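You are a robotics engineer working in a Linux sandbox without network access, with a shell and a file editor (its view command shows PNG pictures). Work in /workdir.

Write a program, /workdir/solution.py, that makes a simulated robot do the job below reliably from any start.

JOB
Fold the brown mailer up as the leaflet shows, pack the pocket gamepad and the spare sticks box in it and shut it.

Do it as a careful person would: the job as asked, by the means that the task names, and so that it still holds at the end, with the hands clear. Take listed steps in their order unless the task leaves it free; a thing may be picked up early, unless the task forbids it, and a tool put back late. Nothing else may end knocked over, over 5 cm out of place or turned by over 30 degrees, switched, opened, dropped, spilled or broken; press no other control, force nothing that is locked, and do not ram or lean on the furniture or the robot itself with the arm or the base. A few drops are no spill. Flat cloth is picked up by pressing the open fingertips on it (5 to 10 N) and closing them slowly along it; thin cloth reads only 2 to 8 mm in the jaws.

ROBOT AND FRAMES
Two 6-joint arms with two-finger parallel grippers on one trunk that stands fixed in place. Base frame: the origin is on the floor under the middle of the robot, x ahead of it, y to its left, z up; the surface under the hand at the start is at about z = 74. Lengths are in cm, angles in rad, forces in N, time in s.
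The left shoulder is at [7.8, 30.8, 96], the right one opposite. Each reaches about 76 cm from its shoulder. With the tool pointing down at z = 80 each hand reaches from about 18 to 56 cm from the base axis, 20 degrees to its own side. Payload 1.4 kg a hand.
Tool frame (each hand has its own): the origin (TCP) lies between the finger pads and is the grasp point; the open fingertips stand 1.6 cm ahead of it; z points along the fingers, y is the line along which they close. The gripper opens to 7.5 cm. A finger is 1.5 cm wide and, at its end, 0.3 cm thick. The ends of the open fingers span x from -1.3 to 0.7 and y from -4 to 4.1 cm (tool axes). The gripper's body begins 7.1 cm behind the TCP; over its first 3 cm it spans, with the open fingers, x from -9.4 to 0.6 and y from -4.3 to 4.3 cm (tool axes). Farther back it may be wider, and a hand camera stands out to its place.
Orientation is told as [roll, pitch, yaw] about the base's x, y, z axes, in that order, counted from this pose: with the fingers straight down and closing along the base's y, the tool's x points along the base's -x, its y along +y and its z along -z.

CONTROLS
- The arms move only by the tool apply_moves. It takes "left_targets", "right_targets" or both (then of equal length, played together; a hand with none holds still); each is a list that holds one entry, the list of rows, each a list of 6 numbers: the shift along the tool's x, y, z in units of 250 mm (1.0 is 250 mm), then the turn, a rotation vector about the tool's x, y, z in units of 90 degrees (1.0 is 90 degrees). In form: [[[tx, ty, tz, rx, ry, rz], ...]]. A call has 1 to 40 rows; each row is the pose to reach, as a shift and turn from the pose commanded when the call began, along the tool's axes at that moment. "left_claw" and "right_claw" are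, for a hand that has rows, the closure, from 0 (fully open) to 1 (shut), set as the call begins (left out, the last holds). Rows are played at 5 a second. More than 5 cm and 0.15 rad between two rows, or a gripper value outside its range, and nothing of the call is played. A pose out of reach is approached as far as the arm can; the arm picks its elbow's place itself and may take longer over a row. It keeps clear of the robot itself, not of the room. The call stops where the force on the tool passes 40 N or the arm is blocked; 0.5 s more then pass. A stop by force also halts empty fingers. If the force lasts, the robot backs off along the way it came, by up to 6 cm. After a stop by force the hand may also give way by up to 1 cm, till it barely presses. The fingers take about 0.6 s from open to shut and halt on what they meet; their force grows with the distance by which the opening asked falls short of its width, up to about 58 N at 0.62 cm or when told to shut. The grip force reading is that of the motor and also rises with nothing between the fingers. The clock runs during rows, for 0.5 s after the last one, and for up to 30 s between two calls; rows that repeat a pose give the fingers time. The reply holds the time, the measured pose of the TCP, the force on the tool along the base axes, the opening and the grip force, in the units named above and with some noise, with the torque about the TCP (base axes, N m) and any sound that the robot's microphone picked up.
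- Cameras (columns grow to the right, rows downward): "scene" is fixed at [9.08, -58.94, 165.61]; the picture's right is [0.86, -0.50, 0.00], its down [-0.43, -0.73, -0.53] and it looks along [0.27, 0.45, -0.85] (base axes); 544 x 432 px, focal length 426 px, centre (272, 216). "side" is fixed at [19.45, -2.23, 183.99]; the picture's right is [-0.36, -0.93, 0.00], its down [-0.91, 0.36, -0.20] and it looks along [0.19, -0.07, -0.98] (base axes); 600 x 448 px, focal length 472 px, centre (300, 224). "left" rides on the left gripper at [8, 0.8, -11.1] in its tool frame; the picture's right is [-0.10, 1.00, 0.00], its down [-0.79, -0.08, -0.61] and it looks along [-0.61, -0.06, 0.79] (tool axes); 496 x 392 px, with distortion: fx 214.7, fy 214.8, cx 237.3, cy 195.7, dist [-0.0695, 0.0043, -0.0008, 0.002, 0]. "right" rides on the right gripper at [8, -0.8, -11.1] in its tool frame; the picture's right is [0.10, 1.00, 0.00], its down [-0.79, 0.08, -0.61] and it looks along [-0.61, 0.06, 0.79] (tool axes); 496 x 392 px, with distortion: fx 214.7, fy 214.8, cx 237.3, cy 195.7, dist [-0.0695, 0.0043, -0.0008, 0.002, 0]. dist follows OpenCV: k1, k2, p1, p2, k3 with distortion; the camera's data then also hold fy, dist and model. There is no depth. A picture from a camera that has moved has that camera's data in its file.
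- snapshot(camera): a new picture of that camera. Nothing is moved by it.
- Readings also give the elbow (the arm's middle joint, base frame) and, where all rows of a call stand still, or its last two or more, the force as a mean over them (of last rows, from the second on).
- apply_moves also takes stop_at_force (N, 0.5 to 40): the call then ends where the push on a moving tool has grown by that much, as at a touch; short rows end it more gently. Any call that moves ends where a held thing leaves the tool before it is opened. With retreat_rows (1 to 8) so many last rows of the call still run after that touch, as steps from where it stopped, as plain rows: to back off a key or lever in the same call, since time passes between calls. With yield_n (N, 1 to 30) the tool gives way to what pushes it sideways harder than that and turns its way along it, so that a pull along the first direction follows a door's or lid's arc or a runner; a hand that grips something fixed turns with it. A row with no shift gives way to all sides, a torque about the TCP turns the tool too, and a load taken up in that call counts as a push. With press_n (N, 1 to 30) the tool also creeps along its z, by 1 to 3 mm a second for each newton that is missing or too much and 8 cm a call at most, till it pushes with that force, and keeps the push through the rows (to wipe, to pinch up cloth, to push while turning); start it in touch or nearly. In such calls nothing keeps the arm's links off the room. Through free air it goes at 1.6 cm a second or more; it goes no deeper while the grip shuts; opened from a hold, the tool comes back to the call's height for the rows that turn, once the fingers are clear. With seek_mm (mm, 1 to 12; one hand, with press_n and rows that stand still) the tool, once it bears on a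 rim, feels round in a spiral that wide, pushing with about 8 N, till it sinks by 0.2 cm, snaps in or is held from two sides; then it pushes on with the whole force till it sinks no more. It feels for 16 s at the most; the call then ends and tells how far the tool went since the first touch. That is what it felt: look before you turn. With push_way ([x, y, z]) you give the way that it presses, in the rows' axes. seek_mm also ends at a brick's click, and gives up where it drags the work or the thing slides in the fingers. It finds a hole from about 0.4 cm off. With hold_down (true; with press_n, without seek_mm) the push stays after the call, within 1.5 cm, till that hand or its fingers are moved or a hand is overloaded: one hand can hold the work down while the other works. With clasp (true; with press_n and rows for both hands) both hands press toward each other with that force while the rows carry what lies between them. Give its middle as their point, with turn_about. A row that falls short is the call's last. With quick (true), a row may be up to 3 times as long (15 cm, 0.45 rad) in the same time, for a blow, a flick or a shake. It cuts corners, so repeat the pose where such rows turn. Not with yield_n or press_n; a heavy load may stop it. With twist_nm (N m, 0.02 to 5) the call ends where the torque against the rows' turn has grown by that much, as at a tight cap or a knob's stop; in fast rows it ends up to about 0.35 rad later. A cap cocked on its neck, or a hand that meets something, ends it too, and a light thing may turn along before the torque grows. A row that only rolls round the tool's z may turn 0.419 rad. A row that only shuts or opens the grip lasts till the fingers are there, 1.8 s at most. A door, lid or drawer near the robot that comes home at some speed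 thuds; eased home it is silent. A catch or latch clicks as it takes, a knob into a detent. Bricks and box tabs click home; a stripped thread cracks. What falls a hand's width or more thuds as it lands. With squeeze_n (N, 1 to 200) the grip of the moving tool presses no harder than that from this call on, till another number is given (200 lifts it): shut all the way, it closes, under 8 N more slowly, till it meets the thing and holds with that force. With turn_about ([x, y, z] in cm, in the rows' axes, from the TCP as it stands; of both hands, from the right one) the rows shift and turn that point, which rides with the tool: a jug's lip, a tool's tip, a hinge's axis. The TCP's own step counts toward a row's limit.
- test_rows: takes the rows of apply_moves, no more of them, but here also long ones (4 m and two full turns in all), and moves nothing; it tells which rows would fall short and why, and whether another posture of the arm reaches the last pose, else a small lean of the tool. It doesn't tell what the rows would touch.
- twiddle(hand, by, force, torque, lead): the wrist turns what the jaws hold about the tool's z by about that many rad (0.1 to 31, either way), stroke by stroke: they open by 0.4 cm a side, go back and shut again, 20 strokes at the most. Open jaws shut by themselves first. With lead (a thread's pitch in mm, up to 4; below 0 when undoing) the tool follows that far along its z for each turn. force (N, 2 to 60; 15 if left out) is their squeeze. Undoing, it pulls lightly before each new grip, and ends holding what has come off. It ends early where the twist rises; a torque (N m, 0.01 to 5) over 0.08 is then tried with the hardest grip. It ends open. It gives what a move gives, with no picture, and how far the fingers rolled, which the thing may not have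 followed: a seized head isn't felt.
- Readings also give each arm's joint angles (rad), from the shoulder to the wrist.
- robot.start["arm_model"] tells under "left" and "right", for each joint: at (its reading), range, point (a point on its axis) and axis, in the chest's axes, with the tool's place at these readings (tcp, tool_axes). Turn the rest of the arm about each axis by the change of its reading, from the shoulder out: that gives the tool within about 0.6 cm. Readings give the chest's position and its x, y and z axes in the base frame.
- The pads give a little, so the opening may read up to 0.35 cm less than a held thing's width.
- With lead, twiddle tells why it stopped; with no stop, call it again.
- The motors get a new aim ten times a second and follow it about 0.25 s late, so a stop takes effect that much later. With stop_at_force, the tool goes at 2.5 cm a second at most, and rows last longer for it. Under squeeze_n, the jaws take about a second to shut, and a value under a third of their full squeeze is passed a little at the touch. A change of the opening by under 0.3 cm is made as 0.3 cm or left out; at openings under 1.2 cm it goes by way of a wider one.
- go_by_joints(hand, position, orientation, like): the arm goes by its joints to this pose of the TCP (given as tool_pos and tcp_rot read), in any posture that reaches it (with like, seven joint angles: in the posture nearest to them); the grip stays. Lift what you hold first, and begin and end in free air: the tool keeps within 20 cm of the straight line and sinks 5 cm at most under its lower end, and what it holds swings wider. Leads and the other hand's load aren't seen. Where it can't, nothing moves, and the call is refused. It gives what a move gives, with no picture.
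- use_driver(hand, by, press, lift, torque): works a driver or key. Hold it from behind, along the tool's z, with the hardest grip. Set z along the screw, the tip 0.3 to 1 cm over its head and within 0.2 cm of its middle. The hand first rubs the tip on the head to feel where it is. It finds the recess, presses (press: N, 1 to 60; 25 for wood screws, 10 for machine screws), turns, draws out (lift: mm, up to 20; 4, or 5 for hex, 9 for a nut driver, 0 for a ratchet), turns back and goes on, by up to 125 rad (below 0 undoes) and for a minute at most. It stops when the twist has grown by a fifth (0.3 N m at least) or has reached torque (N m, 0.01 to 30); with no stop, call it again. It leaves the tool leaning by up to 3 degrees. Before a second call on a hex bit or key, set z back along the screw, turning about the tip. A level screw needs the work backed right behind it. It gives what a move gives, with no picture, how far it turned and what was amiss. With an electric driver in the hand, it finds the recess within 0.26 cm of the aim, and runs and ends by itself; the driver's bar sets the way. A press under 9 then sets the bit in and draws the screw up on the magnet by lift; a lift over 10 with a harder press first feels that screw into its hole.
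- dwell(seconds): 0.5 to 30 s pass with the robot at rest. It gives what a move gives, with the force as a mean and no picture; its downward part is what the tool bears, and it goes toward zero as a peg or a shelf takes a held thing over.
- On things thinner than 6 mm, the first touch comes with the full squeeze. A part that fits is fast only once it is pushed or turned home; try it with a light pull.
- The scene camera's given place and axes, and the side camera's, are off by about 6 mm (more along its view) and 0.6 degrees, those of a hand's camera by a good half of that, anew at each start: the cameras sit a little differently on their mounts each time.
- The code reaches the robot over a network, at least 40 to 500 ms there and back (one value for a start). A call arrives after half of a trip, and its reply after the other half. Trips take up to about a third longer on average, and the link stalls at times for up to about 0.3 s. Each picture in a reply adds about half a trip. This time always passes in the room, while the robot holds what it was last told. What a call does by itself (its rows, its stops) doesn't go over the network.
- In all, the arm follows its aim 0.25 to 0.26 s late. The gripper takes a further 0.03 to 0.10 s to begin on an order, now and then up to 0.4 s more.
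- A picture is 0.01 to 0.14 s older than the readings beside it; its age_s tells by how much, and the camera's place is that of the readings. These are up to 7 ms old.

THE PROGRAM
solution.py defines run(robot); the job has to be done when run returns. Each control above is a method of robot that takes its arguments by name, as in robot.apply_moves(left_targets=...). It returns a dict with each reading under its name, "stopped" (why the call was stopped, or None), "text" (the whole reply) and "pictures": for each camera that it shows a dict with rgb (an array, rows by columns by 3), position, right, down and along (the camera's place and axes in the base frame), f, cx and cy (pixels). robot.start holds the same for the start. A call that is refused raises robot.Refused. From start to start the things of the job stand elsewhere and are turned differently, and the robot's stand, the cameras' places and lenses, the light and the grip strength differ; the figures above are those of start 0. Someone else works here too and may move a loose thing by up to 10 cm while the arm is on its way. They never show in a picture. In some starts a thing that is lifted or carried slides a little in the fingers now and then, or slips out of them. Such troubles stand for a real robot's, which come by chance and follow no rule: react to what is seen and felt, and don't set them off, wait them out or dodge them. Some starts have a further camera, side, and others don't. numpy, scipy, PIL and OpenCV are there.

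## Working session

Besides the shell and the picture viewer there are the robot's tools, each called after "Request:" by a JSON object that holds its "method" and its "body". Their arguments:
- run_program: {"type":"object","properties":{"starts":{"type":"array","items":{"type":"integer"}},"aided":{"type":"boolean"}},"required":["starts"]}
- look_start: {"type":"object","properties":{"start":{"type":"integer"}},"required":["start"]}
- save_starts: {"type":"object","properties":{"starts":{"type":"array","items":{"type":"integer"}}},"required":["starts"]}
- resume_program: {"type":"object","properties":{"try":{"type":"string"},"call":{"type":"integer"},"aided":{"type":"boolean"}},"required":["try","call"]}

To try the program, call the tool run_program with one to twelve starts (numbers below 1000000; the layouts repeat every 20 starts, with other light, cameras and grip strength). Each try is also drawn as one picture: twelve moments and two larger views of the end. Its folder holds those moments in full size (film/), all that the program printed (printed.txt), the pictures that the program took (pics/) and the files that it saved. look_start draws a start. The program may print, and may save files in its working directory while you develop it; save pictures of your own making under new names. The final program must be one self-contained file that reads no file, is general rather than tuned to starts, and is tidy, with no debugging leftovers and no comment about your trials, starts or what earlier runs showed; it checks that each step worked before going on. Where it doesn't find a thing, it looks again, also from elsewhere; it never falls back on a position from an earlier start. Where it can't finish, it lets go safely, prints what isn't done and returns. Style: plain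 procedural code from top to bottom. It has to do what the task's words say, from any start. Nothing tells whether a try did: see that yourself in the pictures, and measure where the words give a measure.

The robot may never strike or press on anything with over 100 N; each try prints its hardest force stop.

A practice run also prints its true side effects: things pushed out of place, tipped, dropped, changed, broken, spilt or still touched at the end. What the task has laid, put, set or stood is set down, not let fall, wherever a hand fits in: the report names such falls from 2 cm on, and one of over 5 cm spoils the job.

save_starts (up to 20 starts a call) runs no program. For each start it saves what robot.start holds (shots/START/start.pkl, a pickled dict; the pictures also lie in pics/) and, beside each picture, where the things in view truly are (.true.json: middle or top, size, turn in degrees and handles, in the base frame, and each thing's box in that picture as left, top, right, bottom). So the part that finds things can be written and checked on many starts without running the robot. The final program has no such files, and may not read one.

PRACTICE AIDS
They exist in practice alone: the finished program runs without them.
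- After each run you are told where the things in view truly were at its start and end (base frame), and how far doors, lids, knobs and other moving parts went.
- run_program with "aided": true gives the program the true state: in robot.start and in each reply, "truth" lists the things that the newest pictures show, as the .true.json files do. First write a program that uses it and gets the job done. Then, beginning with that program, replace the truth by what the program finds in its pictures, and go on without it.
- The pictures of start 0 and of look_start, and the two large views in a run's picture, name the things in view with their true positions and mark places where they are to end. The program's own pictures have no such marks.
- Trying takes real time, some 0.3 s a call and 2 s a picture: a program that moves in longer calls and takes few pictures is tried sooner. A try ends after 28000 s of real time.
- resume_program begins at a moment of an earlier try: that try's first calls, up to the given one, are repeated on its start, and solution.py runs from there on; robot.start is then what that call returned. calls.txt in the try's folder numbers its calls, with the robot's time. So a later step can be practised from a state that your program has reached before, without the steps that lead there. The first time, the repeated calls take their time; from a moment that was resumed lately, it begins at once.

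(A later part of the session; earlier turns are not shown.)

```bash
cd /workdir && cat src/job.py
```

```text
def other(hand):
    return HANDS[hand == "left"]


def shifted(w, dz=0.0, push=None, step=None):
    """The same waypoint higher up, or with another push or pace."""
    w = w + np.r_[0, 0, dz, np.zeros(8)]
    w[6:9] = w[6:9] if push is None else push
    w[9] = w[9] if step is None else step
    return w


def beside(hand, like=None):
    """The place high beside the mailer where a hand waits and turns, with the hand turned as in the waypoint like."""
    w = spot((-2, 23, 14), 0, (-8, 15), step=4, side=SIDE[hand])
    if like is not None:
        w[3:6] = like[3], *(0.5 * (like[4:6] + w[4:6]))
    return w


def travel(goals, claws={}):
    """Take free hands to waypoints. A hand that has far to turn does so beside the mailer."""
    paths = {}
    for h, w in goals.items():
        now = S["goal"][h]
        paths[h] = [beside(h, now), beside(h), beside(h, w), w] if abs(now[3] - w[3]) > 35 else [w]
        paths[h] = [shifted(p, 0, 0, 4) for p in paths[h]]
    move(paths, claws)


def press_on(spots, claws={}, height=5.0):
    """Come down on the card from above and then push as the waypoints say."""
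    move({h: [shifted(w, height, 0), shifted(w, 0.9, 0)] for h, w in spots.items()}, claws)
    for h in spots:
        trim(h)
    move({h: [shifted(w, -0.45, 0, 0.35), w] for h, w in spots.items()})


def settled(hand):
    """The hand's goal, moved to where its fingers stand, so that they drag nothing along as the push ends."""
    return S["goal"][hand] + np.r_[0.8 * off_goal(hand)[:2], np.zeros(9)]


def lift_off(hands, height=5.0, claws={}):
    move({h: [shifted(settled(h), 0, 0), shifted(settled(h), height, 0, 2.5)] for h in hands}, claws)
    for h in hands:
        S["trim"][h] = np.zeros(3)


def fingertips(hand):
    """Both fingertips in the mailer's frame."""
    T = inv(flat_pose(*S["box"])) @ where(hand)
    return carry(T, [TIP + [0, s * opening(hand) / 2, 0] for s in (1, -1)])


def let_go(hand, back=5.0, width=7.5):
    """Stop pushing, open the fingers and draw them back along their length."""
    w = settled(hand)
    if np.any(w[6:9]):
        move({hand: [shifted(w, 0, (0, 0, -2))]}, {hand: claw(opening(hand) + 0.35)})
    move({hand: [shifted(w, 0, 0)] * 2}, {hand: claw(width)}, squeeze_n=200)
    move({hand: [backed(w, back)]})
    S["trim"][hand] = np.zeros(3)


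def crack(hand, edge, out, top, pitch=0.0):
    """Stand one finger on the card and catch a flap's edge with the other, then tip the hand, and the flap with it. edge is
    a place on the flap's edge and out the way out of the card there, along x or y."""
    out = np.array(out, float)
    foot = edge + (0.4 - 7.45) * out
    low = 0.5 * abs(dirs(pitch)[1])

    def astride(tilt, width=7.45, inward=0.0, share=1.0):
        c, s = dirs(tilt)
        part = (1 - share) * width
        R = expm(np.radians(tilt) * np.r_[-out[1], out[0], 0]) @ attitude(-90 * abs(out[0]), (pitch, 0))
        yaw, lean = turn_and_lean(R)
        return spot((*(foot + part * c * out), 0.22 + low - part * s), yaw, lean, (*(-inward * out), -21),
                    finger=out.sum() * (part - width / 2), side=SIDE[hand])

    def tips():
        return sorted(fingertips(hand) * [1, SIDE[hand], 1], key=lambda p: p[:2] @ out)

    tilt = 1.6
    press_on({hand: astride(tilt, share=0.85)}, {hand: 0}); say("down", hand)
    for _ in range(3):
        inner, outer = tips()
        high = outer[2] - inner[2] + 0.26
        if abs(high) < 0.06:
            break
        tilt += 10 * high
        move({hand: [astride(tilt, share=0.85)]}); say("level %.1f" % tilt, hand)
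    move({hand: [astride(tilt, 7.1, 1.5, 0.85)]}, {hand: 1}, rest=3, squeeze_n=8); say("squeeze", hand)
    width = opening(hand)
    if width > 6.2:
        foot = foot + out * (((tips()[0] - S["trim"][hand] * [1, SIDE[hand], 1])[:2] - foot) @ out)
        angles = np.r_[-1:3, 3.5, 5, 7, 9:top + 1:3]
        move({hand: [astride(tilt + 1.5, width, 2, 0.7)] * 2 + [astride(tilt, width, 6, 0.9)] + [astride(-a, width, 6) for a in angles]},
             {hand: 1}, squeeze_n=10); say("top", hand)
    return opening(hand) > 5.6


def backed(w, distance):
    """The same waypoint, drawn back along the fingers."""
    w = shifted(w, 0, 0, 2.5)
    w[:3] -= distance * tool(w)[:3, 2]
    return w


def on_lid(hand, lift=0.0, force=0.0, x=5.5):
    return spot((x, 7.8 + lift, 11.5 + 1.5 * lift), -90, (-1, 55 + 5 * lift), (0, 0, -force), 1.0, side=SIDE[hand])


def behind_flap(angle, length, depth, along=0.0, torque=0.0):
    """For a fingertip that pushes a flap up from behind, depth below its edge: its way out from the crease and its height,
    and the same two parts of its push. along is the push toward the crease that keeps the edge on the finger."""
    c, s = dirs(angle)
    if angle <= 90:
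        out, up = length * c + 0.45, length * s + 0.15 - depth
    else:
        out, up = (length - depth) * c + 0.35 * s, (length - depth) * s + 0.15 - 0.15 * c
    across = torque / (length - depth * (angle > 70))
    return out, max(up, 0.35), -along * c - across * s, -along * s + across * c


def behind_wing(hand, angle, along=0.0, torque=0.0, clear=0.0, step=2.5):
    out, up, push_out, push_up = behind_flap(angle, 16.4, 1.9, along, torque)
    far = np.clip(S["box"][0] + out - 42, 0, 12) * np.clip((angle - 15) / 25, 0, 1)
    return spot((5.66 + out + clear, 9.75, up), np.interp(angle, [10, 100, 170], [80, 65, 50]),
                (np.interp(angle, [10, 100], [3, 8]) - 1.6 * far, 3), (push_out, 0, push_up), step, side=SIDE[hand])


def sweep_lid(hand, start, top, hold):
    at = lambda *a, **k: behind_wing(hand, *a, **k)
    move({hand: [shifted(at(start, clear=1.3), 7), shifted(at(start, clear=1.3), 2.5)]}, {hand: 1})
    trim(hand); say("over", hand)
    move({hand: [at(start, clear=1.3, step=1.0), at(start, step=0.6)]}); say("down", hand)
    along = lambda a: np.interp(a, [20, 45, 60, 90], [3.5, 2.2, 1.5, 0])
    move({hand: [at(start, along(start)), at(start + 5, along(start), 20, step=0.6), at(start + 12, along(start + 12), 20, step=1.2)]}); say("begun", hand)
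    for part in np.array_split(np.linspace(start + 12, top, int((top - start) / 9))[1:], 3):
        move({hand: [at(a, along(a), 20) for a in part]}); say("%d" % part[-1], hand)
    S["reply"] = S["robot"].dwell(seconds=hold); say("held", hand)
    rest = 0.6 * top - 12
    move({hand: [at(a, 0, 20 * (a - rest) / (top - rest)) for a in np.linspace(top, rest, 8)[1:]] + [at(rest, clear=1.0), shifted(at(rest, clear=1.0), 5)]}); say("free", hand)
    S["trim"][hand] = np.zeros(3)


def raise_lid(hand):
    holder = other(hand)
    press_on({holder: spot((-1, 8.8, 0.3), -94, (-6, 40), (0, 0, -14), side=SIDE[holder])}, {holder: 1})
    sweep_lid(hand, 9, 100, 1)
    S["angles"]["back"] = 43
    lift_off([holder])


def crease_back(hand):
    holder = other(hand)
    hold = spot((0, 18, 0.3), -90, (0, 38), (0, 0, -18), side=SIDE[holder])
    travel({holder: shifted(hold, 9), hand: spot((2, 20, 17), 70, side=SIDE[hand])}, {holder: 1, hand: 1})
    press_on({holder: hold})
    sweep_lid(hand, 42, 147, 10)
    S["angles"]["back"] = 86
    lift_off([holder])


def crease_front(hand):
    def at(angle, along=0.0, torque=0.0, clear=0.0, step=2.0):
        out, up, push_out, push_up = behind_flap(angle, 6.3, 1.8, along, torque)
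        return spot((-5.66 - out - clear - 0.2, 3, up), 80, (0, 10), (-push_out, 0, push_up), step, side=SIDE[hand])

    holder = other(hand)
    hold = spot((2.5, 5, 0.3), -90, (-3, 38), (0, 0, -18), side=SIDE[holder])
    travel({holder: spot((0, 16, 10), -90, (0, 30), side=SIDE[holder]), hand: spot((-5, 16, 12), 75, side=SIDE[hand])}, {holder: 1, hand: 1})
    press_on({holder: hold})
    move({hand: [shifted(at(13, clear=1.0), 6), shifted(at(13, clear=1.0), 1.5)]}, {hand: 1})
    trim(hand)
    move({hand: [at(13, clear=1.0, step=0.7), at(13, step=0.5)]}); say("down", hand)
    move({hand: [at(13, 4.5), at(22, 4.5, 6, step=0.5), at(35, 4, 13, step=0.7), at(50, 2.5, 19, step=0.8)]}); say("50", hand)
    move({hand: [at(a, 0, 19, step=1.2) for a in (70, 90, 110, 125)] + [at(142, 0, 24, step=1.2)]}); say("142", hand)
    move({hand: [at(150, 0, 46, step=1.2)]}, rest=15); say("held", hand)
    move({hand: [at(145, 0, 22), at(125, 0, 11), at(105, 0, 4), at(88), at(80, clear=1.0), shifted(at(80, clear=1.0), 6)]}); say("free", hand)
    S["trim"][hand] = np.zeros(3)
    S["angles"]["front"] = 85
    lift_off([holder], 9)
    move({holder: [spot((0, 16, 10), -90, (0, 30), side=SIDE[holder])], hand: [spot((-5, 17, 13), 72, side=SIDE[hand])]})


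def fold_ear(hand, end):
    def at(angle, torque=0.0, clear=0.0, step=2.0):
        c, s = dirs(angle)
        off = clear + np.interp(angle, [0, 30], [1.0 + 0.3 * end, 0.65])
        lean = [np.interp(angle, [0, 90, 150], v) for v in (([-8, -18, -33], [32, 34, 33]) if end > 0 else ([-8, 0, 5], [25, 25, 24]))]
        return spot((end * (5.95 - 4.1 * s + off * c), 9.5 + 4.1 * c + off * s, 2.4), 72, lean,
                    np.array([-end * c, -s, 0]) * torque / 4.5, step, side=SIDE[hand])

    start = at(-8 + 8 * end, clear=1.2)
    outside = start + spot((0, 4, 2), frame=(0, 0, S["box"][2]), side=SIDE[hand]) * np.r_[1, 1, 0, np.zeros(8)] + np.r_[0, 0, 3, np.zeros(8)]
    travel({hand: outside}, {hand: 1})
    move({hand: [start]})
    trim(hand)
    move({hand: [at(0), at(20, 4), at(40, 4.5), at(60, 4.5), at(80, 4.5)]}); say("80", hand)
    move({hand: [at(100, 4.5), at(118, 4.5), at(135, 4.5), at(152, 5)]}, rest=15); say("150", hand)
    move({hand: [at(135, 3.5), at(115, 2), at(95, 0.5), at(80, clear=0.5), at(75, clear=2.0)]}); say("free", hand)
    S["trim"][hand] = np.zeros(3)
    S["angles"][("back" if end > 0 else "front") + hand[0].upper()] = 87
    move({hand: [spot((-2, 19, 7), 72, (-5, 25), side=SIDE[hand])]})


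def slide(target, force=7.0):
    """Press a finger on each side of the mailer and draw it to (x, y, yaw)."""
    def on(hand, frame, push=(0, 0, 0), step=1.5):
        w = spot((0, 12.5, 0.3), step=step, side=SIDE[hand], frame=frame)
        w[3:9] = np.r_[-60 * SIDE[hand], 0, 8 * SIDE[hand], push]
        return w

    press_on({h: on(h, S["box"], (0, 0, -force)) for h in HANDS}, {h: 1 for h in HANDS})
    first = np.array([carry(where(h), TIP)[:2] for h in HANDS])
    start = S["box"]
    for _ in range(3):
        now = S["box"]
        paths = {h: [] for h in HANDS}
        for h in HANDS:
            for t in (0, 0.25, 0.5, 0.75, 1):
                way = on(h, now + (t + 0.1) * (target - now))[:2] - on(h, now + t * (target - now))[:2]
                paths[h].append(on(h, now + t * (target - now), np.r_[0.42 * force * way / max(np.linalg.norm(way), 0.05), -force]))
        move(paths, rest=1)
        tips = np.array([carry(where(h), TIP)[:2] for h in HANDS])
        turn = np.degrees(np.angle(complex(*(tips[0] - tips[1])) / complex(*(first[0] - first[1]))))
        S["box"] = start + np.r_[tips.mean(0) - first.mean(0), turn]; tell("slid " + fm(S["box"]))
        if np.all(np.abs(S["box"] - target) < [0.6, 1.0, 2.0]):
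            break
    move({h: [on(h, S["box"], (0, 0, -force))] for h in HANDS})
    lift_off(HANDS)


def grip_lid(hand):
    """Take the upright lid by its edge: that keeps the mailer in place and its back wall upright."""
    travel({hand: backed(on_lid(hand, x=7), 10), other(hand): beside(other(hand), S["goal"][other(hand)])}, {hand: 0})
    trim(hand)
    move({hand: [shifted(on_lid(hand, x=7), step=2.5)]})
    move({hand: [on_lid(hand, x=6.0)]}, {hand: claw(2.5)})
    move({hand: [on_lid(hand)]}, {hand: 1}, rest=3, squeeze_n=200); say("gripped", hand)
    move({hand: [on_lid(hand, force=5)]}); say("held", hand)
    S["angles"]["back"] = 90


def right_front(hand):
    """Tip the front wall inward, so that it comes to rest as upright as it can."""
    at = lambda x, z, push=0, step=2.5: spot((x, 8, z), 0, (-15, 10), (push, 0, 0), step, side=SIDE[hand])
    travel({hand: at(-10.5, 10)}, {hand: 1})
    move({hand: [at(-10.5, 4.5), at(-6.6, 4.5, 1.5, 1.0)]}, rest=2); say("front in", hand)
    move({hand: [at(-10, 4.5), at(-10, 10), beside(hand)]})


def at_side(hand, y, z, lean, push=(0, 0), step=1.5, width=0.0):
    """A waypoint for the inner finger of a hand that works on its side wall."""
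    return spot((-3.0, y, z), 0, (np.interp(y, [13, 18], [-16, -8]), lean), (0, *push), step, -width / 2, SIDE[hand])


def raise_side(hand):
    """The hand on the lid tips the mailer, so that this one gets under the side flap, raises it and bends it over."""
    at = lambda *a, **k: at_side(hand, *a, **k)

    def raising(angle, width=0.0):
        c, s = dirs(angle)
        r = np.interp(angle, [0, 35, 90], [11.6, 10.0, 9.6])
        return at(9.82 + r * c, 0.3 + r * s, np.interp(angle, [10, 70], [48, 25]), (-0.8 * s, 0.8 * c), width=width)

    holder = other(hand)
    travel({hand: at(25, 8, 40)}, {hand: 1})
    move({hand: [at(25, 4, 48, step=2.5), at(25, 2, 48)], holder: [on_lid(holder), on_lid(holder, 1)]}); tell("tipped")
    trim(hand)
    move({hand: [at(24.5, 1.2, 48), at(21.6, 1.2, 48), raising(12)]}); say("under", hand)
    move({holder: [on_lid(holder), on_lid(holder, 0, 9)], hand: [raising(16), raising(22)]})
    move({hand: [raising(a) for a in (35, 50, 62, 72)]}); say("72", hand)
    move({hand: [raising(74, 2.6)]}, {hand: claw(2.6)})
    move({hand: [raising(76, 5.2)]}, {hand: claw(5.2)}); say("open", hand)
    trim(hand, (1, 0, 1)); true_box()
    move({hand: [raising(85, 5.2), at(8.7, 9.6, 25, (-2.4, -1), 1.2, 5.2), at(7.0, 8.9, 25, (-1.7, -2), 1.0, 5.2), at(6.0, 7.5, 25, (-0.5, -3), 1.0, 5.2)]}); say("80", hand)


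def gather_side(hand):
    """Catch a side flap that has sprung open again."""
    at = lambda *a, **k: at_side(hand, *a, **k, width=5.2)
    travel({hand: at(14.5, 10, 45)}, {hand: claw(5.2)})
    trim(hand)
    move({hand: [at(13.5, 7.6, 45), at(9, 8.1, 42, (-1, 0)), at(6.6, 8.0, 35, (-2, 0), 1.0), at(6.0, 7.5, 25, (-1, -3), 1.0)]}); say("gathered", hand)


def latch_side(hand):
    """Roll the inner wall down, pinch it over the ears and draw it down till its tabs click into the floor. The inner finger
    pushes close to the ridge, since the tabs only reach the slots if the ridge's outer crease is bent right over."""
    at = lambda *a, **k: at_side(hand, *a, **k)
    S["clicks"] = 0
    move({hand: [at(6.9, 6.9, 25, (0, -3), 0.6, 3.9)]}, {hand: claw(3.9)}); say("3.9", hand)
    move({hand: [at(7.8, 6.7, 25, (0, -4), 0.6, 2.7)]}, {hand: claw(2.7)}); say("95", hand)
    move({hand: [at(7.7, 5.5, 22, (0, -6), 0.4, 2.7), at(7.6, 4.3, 12, (0, -4), 0.6, 2.7), at(7.6, 2.8, 0, (0, -2), 0.6, 2.7)]}); say("156", hand)
    move({hand: [at(9.45, 2.8, 0)]}, {hand: 1}, rest=4, squeeze_n=200); say("pinch", hand)
    for squeeze, push in ((8, 8), (8, 12), (12, 16)):
        move({hand: [at(9.45, 2.8, 0, (0, -push))]}, {hand: 1}, rest=2, squeeze_n=squeeze); say("drag", hand)
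        if S["clicks"] or tip_at(hand)[2] < 1.2:
            break
    k = hand[0].upper()
    S["angles"].update({"outer" + k: 90, "top" + k: 90, "inner" + k: 90})
    let_go(hand, 7, 3.0); say("free", hand)


def hold_ridge(hand):
    """Press a side wall's top down level, and stay on it."""
    hold = spot((-2.8, 9.05, 7.05), -90, (-4, 54), (0, 0, -15), side=SIDE[hand])
    travel({hand: spot((-2.8, 12, 10), -90, (-4, 54), side=SIDE[hand])}, {hand: 1})
    press_on({hand: hold}, height=1.5); say("ridge", hand)


def leave_ridge(hand):
    w = shifted(settled(hand), 0, 0)
    move({hand: [w, backed(shifted(w, 0.7), 6), beside(hand, w)]})
    S["trim"][hand] = np.zeros(3)


def pick(hand, place, width, along=0.0):
    """Take a thing that lies at (x, y, yaw) by its long sides. Tells whether it is in the hand."""
    yaw = SIDE[hand] * ((SIDE[hand] * place[2] + 115) % 180 - 115)
    at = lambda z, step=2.5: spot((along, 0, z), step=step, frame=(place[0], place[1], yaw))
    travel({hand: at(12)}, {hand: 0})
    move({hand: [at(3.5)]})
    trim(hand)
    move({hand: [at(1.5, 1.0), at(0.45, 0.5)]}); say("around", hand)
    move({hand: [at(0.45)] * 4}, {hand: 1}, squeeze_n=15); say("taken", hand)
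    move({hand: [at(3, 1.0), at(12)]}, again=0); say("lifted", hand)
    S["trim"][hand] = np.zeros(3)
    return abs(opening(hand) - width) < 0.5


def put_in(hand, x, y, lean, width, back=0.0):
    """Set the held thing on the mailer's floor, lengthwise along the back wall. It is taken back by so much on the way down."""
    low = 0.75 + width / 2 * abs(dirs(lean)[1])
    at = lambda x, z, push=0, step=2.5: spot((x, y, z), -90, (lean, 0), (0, 0, -push), step, side=SIDE[hand])
    move({hand: [spot((-3, 20, 12), -90, (lean / 2, 0), side=SIDE[hand]), at(x - 1.5, 10)]}, again=0); say("above", hand)
    trim(hand)
    move({hand: [at(x - 0.5, 7.5), at(x, low + 2.7, 0, 1.5)]}, again=0); say("in", hand)
    trim(hand, (1, 1, 0))
    x += back
    move({hand: [at(x, low + 2.6, 0, 0.6), at(x, low, 0, 0.8), at(x, low, 2)]}, again=0); say("down", hand)
    move({hand: [at(x, low)] * 2}, {hand: claw(width + 0.6)}, squeeze_n=200); say("opened", hand)
    move({hand: [at(x - 0.5, low + 2.8, 0, 1.0), at(x - 1.5, 9)]}); say("out", hand)


def push_forward(hand, y):
    """Push the sticks box toward the front wall, as far as leaves room for the tuck."""
    at = lambda x, z, lean, step=2.5: spot((x, y, z), -90, (lean, 0), step=step, side=SIDE[hand])
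    move({hand: [at(1.2, 8.5, -26)]}, {hand: 1}, rest=1)
    move({hand: [at(4.1, 3, -26), at(4.6, 1.1, -26, 1.0), at(1.9, 1.1, -20, 1.0)]}); say("1.5", hand)
    trim(hand)
    move({hand: [at(0.55, 1.1, -17, 0.4)]}); say("pushed", hand)
    move({hand: [at(1.3, 1.3, -17), at(0, 10, -17), beside(hand, at(0, 0, -10))]})
    S["trim"][hand] = np.zeros(3)


def on_flap(hand, lid, crease, turn, reach, lean, push=(0, 0, 0), step=2.0):
    """A waypoint for holding one of the lid's flaps, in the lid's own axes: crease is a point of the flap's crease, turn the
    flap's rotation about it, and reach the way from there to the fingertips. lid is the lid's angle."""
    R = rot("y", -lid)
    yaw, lean = turn_and_lean(R @ turn @ attitude(-90, (0, lean)))
    return spot([5.66, 0, 6.44] + R @ (crease + turn @ reach), yaw, lean, R @ push, step, side=SIDE[hand])


def fold_wing(hand, top=126):
    """Take a wing by its faces and turn it about its crease."""
    at = lambda angle, reach=2.9: on_flap(hand, -6, (0, 8.67, 6.6), rot("z", angle), (0, reach, 0), 55)
    travel({hand: backed(at(0), 6)}, {hand: claw(5)})
    trim(hand)
    move({hand: [at(0)]})
    move({hand: [at(0)] * 3}, {hand: 1}, squeeze_n=200); say("wing held", hand)
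    move({hand: [at(a) for a in np.linspace(0, top, 13)[1:]]}, rest=2); say("wing", hand)
    move({hand: [at(a) for a in np.linspace(top, 78, 5)[1:]]}); say("back", hand)
    let_go(hand, 6, 2.5); say("free", hand)
    S["angles"]["wing" + hand[0].upper()] = 70
    move({hand: [backed(at(a), 7) for a in (50, 25)]})


def pinch_wing(hand, gap=1.2):
    """With one finger behind the lid, the other presses the wing nearly flat: it then springs back to about square."""
    at = lambda x, y, step=1.2: on_flap(hand, -4, (x, y, 6.6), np.eye(3), (0, 0, 0), 60, step=step)
    move({hand: [backed(at(-1.3, 11.5), 3), at(-1.3, 11.5)]}, {hand: claw(5)})
    trim(hand); say("beside wing", hand)
    move({hand: [at(-1.3, 7.2)]}); say("115", hand)
    move({hand: [at(-1.6, 6.0)]}, {hand: claw(3.5)}); say("130", hand)
    move({hand: [at(0.15 - gap / 2, 4.8)]}, {hand: claw(gap)}, rest=8); say("pinched", hand)
    move({hand: [at(-1.3, 7.2)]}, {hand: claw(4.4)})
    move({hand: [at(-1.3, 11), backed(at(-1.3, 11), 4)]}); say("free", hand)
    S["trim"][hand] = np.zeros(3)
    S["angles"]["wing" + hand[0].upper()] = 92


def fold_tuck(hand, top=115):
    """Take the tuck by its faces and bend it over. The lid is bent back with that, which clears the way into the box."""
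    at = lambda lid, angle, push=0: on_flap(hand, lid, (0, 1.5, 11), rot("y", -angle), (0, 0, 2.3), 22, (push, 0, -push))
    travel({hand: spot((7.6, 13, 20.3), -90, (-4, 22), side=SIDE[hand])}, {hand: 0})
    trim(hand)
    move({hand: [shifted(at(-11, 15), 0.7), at(-11, 15)]})
    move({hand: [at(-11, 15, 0.5)] * 3}, {hand: 1}, squeeze_n=200); say("tuck held", hand)
    move({hand: [at(-16, 29, 1.3), at(-21, 43, 2), at(-26, 58, 2.3)]}); say("58", hand)
    move({hand: [at(-31, 74, 2.3), at(-35, 90, 2.5), at(-39, 103, 2.5), at(-43, top, 2.5)]}, rest=2); say("tuck", hand)
    move({hand: [at(-37, 98, 1.5), at(-31, 81, 0.7), at(-25, 64)]}); say("back", hand)
    let_go(hand, 6, 3.5); say("free", hand)
    S["angles"].update(lid=-24, tuck=64)


def shut_lid(hand):
    """Take the lid and the tuck between the fingers like a roof, squeeze it till the tuck will pass the front wall, and turn
    it about the lid's crease. The finger on the lid then presses it home."""
    def at(lid, tuck, lean, width, inward=0.0, step=1.2):
        tip = rot("y", -lid) @ ([0, 0, 11] + rot("y", -tuck) @ [0.15, 0, 3.6])
        way = tip / np.linalg.norm(tip)
        return spot([5.66, 3.5, 6.44] + tip + rot("y", lean) @ [width / 2, 0, 0], -90, (lean, 0),
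                    -inward * way + 0.8 * (lid > -10) * rot("y", -90) @ way, step, side=SIDE[hand])

    def on_top(lid, lean, width, force):
        tip = rot("y", -lid) @ [0.15, 0, 7.5]
        return spot([5.66, 3.5, 6.44] + tip - rot("y", lean) @ [width / 2, 0, 0], -90, (lean, 0), rot("y", -lid) @ [-force, 0, 0], 1.2, side=SIDE[hand])

    travel({hand: spot((5, 14, 22), -90, (-15, 10), side=SIDE[hand])}, {hand: claw(4.8)})
    move({hand: [shifted(at(-19, 60, -18, 4.8, step=3), 2)]})
    trim(hand); say("over", hand)
    S["angles"].update(lid=8, tuck=88)
    move({hand: [at(-19, 60, -18, 4.8), at(-6, 74, -5, 4.8, 1.0), at(8, 88, 6, 4.8, 2.2)]}); say("8", hand)
    S["angles"].update(lid=24, tuck=112)
    move({hand: [at(17, 101, 9, 4.8, 3.2), at(24, 107, 9, 4.8, 3.5)]}); say("24", hand)
    trim(hand)
    move({hand: [at(24, 112, 9, 4.0, 2.5)]}, {hand: claw(4.0)}); say("squeezed", hand)
    leave_ridge(other(hand)); say("left", hand)
    for lid in (38, 50, 60, 69):
        S["angles"].update(lid=lid)
        trim(hand)
        move({hand: [at(lid, 112, 33 - lid, 4.0, 0.6)]}); say("%d" % lid, hand)
    S["angles"].update(lid=72, tuck=103)
    move({hand: [on_top(71, -12, 4.7, 2.5)]}, {hand: claw(4.7)}); say("opened", hand)
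    S["angles"].update(lid=90, tuck=90)
    move({hand: [on_top(78, 3, 5.8, 3), on_top(91, 12, 5.8, 5), on_top(92, 12, 5.8, 9)]}, {hand: claw(5.8)}, rest=8); say("shut", hand)
    lift_off([hand]); say("free", hand)
```

```bash
cd /workdir && cat src/cam.py src/model.py src/fit0.py src/calib.py src/dbg.py; cat mk.sh m.sh pr.sh
```

```text
def cam_pose(pic):
    u, _, vt = np.linalg.svd(np.array([pic["right"], pic["down"], pic["along"]]).T)
    return pose(pic["position"], u @ vt)


def project(pic, pts):
    """Pixels of points given in the camera's own frame."""
    z = np.maximum(pts[..., 2], 0.5)
    x, y = pts[..., 0] / z, pts[..., 1] / z
    if "dist" in pic:
        k1, k2, p1, p2, k3 = pic["dist"]
        r2 = np.minimum(x * x + y * y, 4.0)
        g = 1 + r2 * (k1 + r2 * (k2 + r2 * k3))
        x, y = x * g + 2 * p1 * x * y + p2 * (r2 + 2 * x * x), y * g + p1 * (r2 + 2 * y * y) + 2 * p2 * x * y
    return np.stack([pic["f"] * x + pic["cx"], pic.get("fy", pic["f"]) * y + pic["cy"]], -1)


def rays(pic, uv):
    K = np.array([[pic["f"], 0, pic["cx"]], [0, pic.get("fy", pic["f"]), pic["cy"]], [0, 0, 1]])
    xy = cv2.undistortPoints(np.asarray(uv, float).reshape(-1, 1, 2), K, np.array(pic.get("dist", np.zeros(5)), float))
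    return np.c_[xy[:, 0], np.ones(len(xy))]


# The mailer's own frame: origin under the middle of its floor, x toward the lid, y to the left, z up.
CARD = 0.3


def make_panels():
    """name: (parent, a point on the crease, the way out from the crease, outline in the flat blank)."""
    P = {"floor": (None, (0, 0), (1, 0), [(-5.66, -9.82), (5.66, -9.82), (5.66, 9.82), (-5.66, 9.82)])}
    for n, e in (("front", -1), ("back", 1)):
        P[n] = ("floor", (5.66 * e, 0), (e, 0), [(5.66 * e, -9.5), (11.95 * e, -9.5), (11.95 * e, 9.5), (5.66 * e, 9.5)])
    P["lid"] = ("back", (11.95, 0), (1, 0), [(11.95, -8.67), (22.95, -8.67), (22.95, 8.67), (11.95, 8.67)])
    half = [(22.95, 8.2), (26.5, 8.2), (27.55, 7.92), (28.32, 7.15), (28.6, 6.1)]
    P["tuck"] = ("lid", (22.95, 0), (1, 0), half + [(x, -y) for x, y in half[::-1]])
    for n, s in (("L", 1), ("R", -1)):
        for wall, e in (("front", -1), ("back", 1)):
            ear = [(6.0, 9.5), (6.0, 14.3), (6.4, 14.7), (10.1, 14.7), (11.5, 12.3), (11.7, 9.5)]
            P[wall + n] = (wall, (0, 9.5 * s), (0, s), [(x * e, y * s) for x, y in ear])
        for kind, parent, y0, y1, x0, x1 in (("outer", "floor", 9.82, 16.13, 5.8, 5.8), ("top", "outer" + n, 16.13, 16.8, 5.4, 5.35),
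                                             ("inner", "top" + n, 16.8, 22.9, 5.35, 5.05)):
            P[kind + n] = (parent, (0, y0 * s), (0, s), [(-x0, y0 * s), (-x1, y1 * s), (x1, y1 * s), (x0, y0 * s)])
        wing = [(12.25, 8.67), (12.45, 9.6), (12.9, 10.6), (14.3, 12.25), (16.9, 14.1), (20.3, 14.1), (22.2, 8.67)]
        P["wing" + n] = ("lid", (0, 8.67 * s), (0, s), [(x, y * s) for x, y in wing])
    return P


PANELS = make_panels()
CREASES = [n for n in PANELS if n != "floor"]


def frames(angles):
    """Where each panel of the flat blank goes with the creases at these angles (degrees)."""
    F = {"floor": np.eye(4)}
    for n in CREASES:
        parent, at, out, _ = PANELS[n]
        R = expm(np.array([out[1], -out[0], 0.0]) * np.radians(angles.get(n, 0.0)))
        p = np.array([at[0], at[1], CARD / 2])
        F[n] = F[parent] @ pose(p - R @ p, R)
    return F


def make_edges(gap=0.6):
    """Points along the cut edges: panel, place in the flat blank, and the way out of the card."""
    rows = []
    for k, (n, (_, _, _, outline)) in enumerate(PANELS.items()):
        pts = np.array(outline, float)
        lines = [(a, b, pts.mean(0), 1) for a, b in zip(pts[:-1], pts[1:])]
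        if n == "floor":
            lines = [(np.array([1.9 * e, y * s]), np.array([4.05 * e, y * s]), np.array([3 * e, 9.17 * s]), -1)
                     for e in (1, -1) for s in (1, -1) for y in (8.93,)]
        elif n in ("back", "lid") or n[:3] == "top":
            lines = []
        elif n == "front":
            arc = [np.array([-11.95 + 1.1 * np.cos(a), 1.1 * np.sin(a)]) for a in np.radians([-75, -37, 0, 37, 75])]
            lines = [(np.array([-11.95, 1.3 * s]), np.array([-11.95, 9.4 * s]), pts.mean(0), 1) for s in (1, -1)]
            lines += [(a, b, np.array([-11.95, 0]), -1) for a, b in zip(arc[:-1], arc[1:])]
        elif n[:5] == "outer":
            lines = [lines[0], lines[2]]
        elif n[:5] == "inner":
            y = pts[1, 1]
            lines = [lines[0], lines[2]] + [(np.array([a, y]), np.array([b, y]), pts.mean(0), 1) for a, b in ((-5, -4.2), (-1.7, 1.7), (4.2, 5))]
        for a, b, middle, sign in lines:
            count = max(1, int(round(np.linalg.norm(b - a) / gap)))
            out = np.array([b[1] - a[1], a[0] - b[0]]) / np.linalg.norm(b - a)
            out *= sign * np.sign(out @ (a - middle))
            rows += [[k, *(a + (b - a) * (i + 0.5) / count), *out] for i in range(count)]
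    return np.array(rows)


EDGES = make_edges()


def sample(img, uv):
    uv = uv.astype(np.float32) - np.float32(0.5)
    return cv2.remap(img, uv[..., 0], uv[..., 1], cv2.INTER_LINEAR, borderMode=cv2.BORDER_REPLICATE)


def flat_fit(pic, CB, reaches=(25, 18, 12, 8, 5, 3, 2, 2)):
    im = cv2.GaussianBlur(pic["rgb"].astype(np.float32), (0, 0), 0.7)
    red = im[..., 0]
    warm = np.clip((np.log((red + 8) / (im[..., 2] + 8)) - 0.15) / 0.25, 0, 1) * np.clip((red - 45) / 30, 0, 1)
    blue = np.clip((np.log((im[..., 2] + 8) / (red + 8)) - 0.1) / 0.2, 0, 1)
    H, W = red.shape
    P = np.c_[EDGES[:, 1:3], np.full(len(EDGES), CARD)]
    N = np.c_[EDGES[:, 3:5], np.zeros(len(EDGES))]
    Tg = np.cross(N, [0, 0, 1])
    for reach in reaches:
        Q = carry(CB, P)
        uv = project(pic, Q)
        t = project(pic, carry(CB, P + 0.1 * Tg)) - uv
        n = np.c_[t[:, 1], -t[:, 0]] / (np.linalg.norm(t, axis=1)[:, None] + 1e-9)
        n *= np.sign(np.sum(n * (project(pic, carry(CB, P + 0.1 * N)) - uv), 1))[:, None]
        d = np.arange(-reach - 4, reach + 4.01, 0.5)
        line = uv[:, None] + d[None, :, None] * n[:, None]
        r, w, b = sample(red, line), sample(warm, line), sample(blue, line)
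        g = (r[:, 7:-9] - r[:, 9:-7]) / (r[:, 4:-12] + 20) * w[:, 3:-13]
        if reach > 4:
            g = g * np.maximum(b[:, 16:], b[:, 12:-4])
        d = d[8:-8]
        k = np.argmax(g * np.exp(-0.5 * (d / reach) ** 2), 1)
        i = np.arange(len(k))
        k1 = np.clip(k, 1, len(d) - 2)
        den = g[i, k1 - 1] - 2 * g[i, k1] + g[i, k1 + 1]
        off = d[k1] + 0.25 * np.clip((g[i, k1 - 1] - g[i, k1 + 1]) / np.minimum(den, -1e-6), -2, 2)
        ok = (g[i, k] > 0.06) & (uv[:, 0] > 3) & (uv[:, 0] < W - 3) & (uv[:, 1] > 3) & (uv[:, 1] < H - 3) & (Q[:, 2] > 3)
        J = np.stack([np.sum((project(pic, Q + 1e-3 * dq) - uv) * n, 1) / 1e-3 for dq in
                      [np.eye(3)[j] for j in range(3)] + [np.cross(np.eye(3)[j], Q) for j in range(3)]], 1)
        x = np.zeros(6)
        for _ in range(6):
            e = off - J @ x
            wt = ok / (1 + (e / max(0.5, reach / 4)) ** 2)
            A = J.T @ (wt[:, None] * J) + np.diag([1, 1, 1, 100, 100, 100]) * reach ** 2 / 4
            x = np.linalg.solve(A, J.T @ (wt * off))
        CB = pose(x[:3], expm(x[3:])) @ CB
    e = off - J @ x
    return CB, ok & (np.abs(e) < 1), e, uv


def tip_pixel(gray, guess):
    x0, y0 = int(guess[0]) - 16, int(guess[1]) - 16
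    g = cv2.resize(gray[y0:y0 + 36, x0:x0 + 32].astype(np.float32), None, fx=6, fy=6, interpolation=cv2.INTER_CUBIC)
    dark, bright = np.percentile(g, 3), np.median(g[:24])
    _, labels, stats, _ = cv2.connectedComponentsWithStats((g < (dark + bright) / 2).astype(np.uint8))
    ys, xs = np.nonzero(labels == 1 + np.argmax(stats[1:, 4]))
    return np.array([x0 + (xs[ys <= ys.min() + 6].mean() + 0.5) / 6, y0 + ys.min() / 6])


def camera_mount(hand, views):
    """The camera's pose on the tool, from where the open fingertips show in its pictures."""
    M = np.mean([inv(fk(hand, v["q"])[0]) @ cam_pose(v["pic"]) for v in views], 0)
    M[:3, :3] = square(M[:3, :3])
    gray = np.max([v["pic"]["rgb"].max(-1) for v in views], 0)
    A, b = np.zeros((3, 3)), np.zeros(3)
    for tip in ([0.58, 3.93, 1.6], [0.58, -3.93, 1.6]):
        d = M[:3, :3] @ rays(views[0]["pic"], tip_pixel(gray, project(views[0]["pic"], carry(inv(M), tip))))[0]
        across = np.eye(3) - np.outer(d, d) / (d @ d)
        A, b = A + across, b + across @ tip
    return pose(np.linalg.solve(A, b), M[:3, :3])


def calibrate(views, box):
    """Fit both arms' errors and the blank's place to what the hand cameras saw of the flat blank."""
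    mounts = {h: camera_mount(h, views[h]) for h in HANDS}
    n = len(ERROR_MEAN)

    def misfit(z):
        out = []
        for k, h in enumerate(HANDS):
            p = ERROR_MEAN + ERROR_SPREAD * z[k * n:k * n + n]
            M = mounts[h] @ pose(p[27:30], expm(np.radians(p[24:27])))
            for v in views[h]:
                D = inv(true_pose(h, v["q"], v["lean"], p)) @ flat_pose(*(box + z[-3:])) @ inv(v["seen"]) @ inv(M)
                out.append(np.r_[(carry(D, TIP) - TIP) / 0.06, np.degrees(rotvec(D[:3, :3])) / 0.13])
        return np.concatenate(out)

    z = np.zeros(2 * n + 3)
    prior = np.diag(np.r_[np.ones(2 * n), [0.01] * 3])
    for _ in range(3):
        e = misfit(z)
        J = np.stack([(misfit(z + 0.01 * d) - e) / 0.01 for d in np.eye(len(z))], 1)
        z = z - np.linalg.solve(J.T @ J + prior, J.T @ e + prior @ z)
    S["mount"] = {}
    for k, h in enumerate(HANDS):
        p = S["errors"][h] = ERROR_MEAN + ERROR_SPREAD * z[k * n:k * n + n]
        S["mount"][h] = mounts[h] @ pose(p[27:30], expm(np.radians(p[24:27])))
        start_from_here(h)
    S["box"] = box + z[-3:]
    return misfit(z).reshape(-1, 6)


import pickle, base64, zlib
np.set_printoptions(precision=2, suppress=True, linewidth=200)
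LOG = []
SHORT = {"front wall": "front", "back wall": "back", "lid": "lid", "tuck flap": "tuck"}
for _n, _k in (("left", "L"), ("right", "R")):
    SHORT.update({_n + " " + a: b + _k for a, b in {"front ear": "front", "back ear": "back", "outer wall": "outer", "wall top": "top", "inner wall": "inner", "lid wing": "wing"}.items()})


def truth_of(r):
    ang, box = {}, None
    for t in r.get("truth") or []:
        if t["name"] == "brown mailer":
            box = np.r_[t["centre"], t["yaw"] + 90, t["tilt"]]
        elif t["name"][13:] in SHORT and "now" in t:
            ang[SHORT[t["name"][13:]]] = t["now"]
    return box, ang


def tell(tag="", hands=HANDS):
    r = S["reply"]
    box, ang = truth_of(r)
    print("%s t=%.0f" % (tag, r["time_s"]), fm(box[[0, 1, 3, 4]]) if box is not None else "", " ".join("%s=%.0f" % kv for kv in sorted(ang.items()) if abs(kv[1]) > 1.9),
          "|", *["%s%s off%s F%s%s" % (h[0], fm(tip_at(h)), fm(off_goal(h)), fm(r[h + "_contact_force"], 0), " w%.2f g%.0f" % (r[h + "_opening"], r[h + "_grip_force"]) if r[h + "_opening"] > 0.1 else "") for h in hands], *[l for l in r["text"].split("\n") if "sound" in l or "click" in l or "heard" in l])


def state():
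    return {k: v for k, v in S.items() if k not in ("robot", "reply")}


def snap(cam, tag=""):
    r = S["robot"].snapshot(camera=cam)
    LOG.append(dict(tag=tag, cam=cam, pic=r["pictures"][cam], truth=r.get("truth"), last={k: v for k, v in S["reply"].items() if k not in ("pictures", "truth")}, S=state()))
    pickle.dump(LOG[-1], open("snap%03d.pkl" % (len(LOG) - 1), "wb"))
    return r


def mark(name):
    r = S["reply"] = S["robot"].dwell(seconds=0.5)
    pickle.dump(dict(state(), opening={h: opening(h) for h in HANDS}, _t=r["time_s"], _n=S["robot"]._n - 1), open("state_%s.pkl" % name, "wb"))
    print("MARK", name, "call", S["robot"]._n - 1, "t", r["time_s"])


def restore(robot):
    S.update(pickle.loads(zlib.decompress(base64.b64decode(SAVED))))
    S.update(robot=robot, reply=robot.start)
    S.setdefault("trim", {h: np.zeros(3) for h in HANDS})
    if "time_s" not in robot.start:
        S["reply"] = robot.dwell(seconds=0.5)
    if np.shape(S["box"]) == (4, 4):
        B = S["box"]
        S["box"] = np.array([B[0, 3], B[1, 3], np.degrees(np.arctan2(B[1, 0], B[0, 0]))])
        for h in HANDS:
            keep = {k: S[k][h] for k in ("told", "aim", "way")}
            start_from_here(h)
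            for k in keep:
                S[k][h] = keep[k]


def ang(name):
    return truth_of(S["reply"])[1].get(name, 75.0)


def fm(v, n=1):
    return "(" + ",".join("%.*f" % (n, x) for x in v) + ")"


def say(tag, h):
    T = inv(flat_pose(*S["box"])) @ where(h); w = opening(h)
    tell(tag + (" f+" + fm(carry(T, TIP + [0, w / 2, 0]), 2) + " f-" + fm(carry(T, TIP - [0, w / 2, 0]), 2) if w > 0.5 else ""), [h])


def true_box():
    b = truth_of(S["reply"])[0]
    S["box"] = np.array([b[0], b[1], b[3]])


import sys
_send = send


def send(rows, claws, **options):
    a = truth_of(S["reply"])[0]
    done = _send(rows, claws, **options)
    b = truth_of(S["reply"])[0]
    if a is not None and b is not None and (np.linalg.norm((b - a)[:2]) > 0.35 or abs(b[3] - a[3]) > 1.5):
        f, who = sys._getframe(2), []
        while f.f_code.co_name != "run" and len(who) < 3:
            who.append("%s:%d" % (f.f_code.co_name, f.f_lineno)); f = f.f_back
        print("   MOVED", fm((b - a)[[0, 1, 3]]), "<".join(who))
    return done
#!/bin/bash
cd /workdir; cat src/arm.py src/cam.py src/model.py src/fit0.py src/calib.py src/dbg.py src/saved.py src/job.py "$@" > solution.py; python3 -m py_compile solution.py; date
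#!/bin/bash
cd /workdir; python3 mock.py 2>&1 | awk '/NEAR/{split($3,a,":"); k=a[1]" "$4" "$5" "$(NF-1)" "$NF; v=($4=="arms")?$5:$6; if(!(k in s)||v<m[k]){s[k]=$0;m[k]=v}; next} {print} END{for(k in s)print s[k] | "sort -k2n"}'
#!/bin/bash
# compact print of a run: pr.sh RUN [start]
cat runs/$(printf %03d $1)_start${2:-12}/printed.txt | sed -E 's/ (back|front|outer)[LR]=(89|90)//g; s/ (top|inner)[LR]=(8[5-9]|9[0-5])//g; s/ (back|front)=(89|90|91)//g' | cut -c1-200
```

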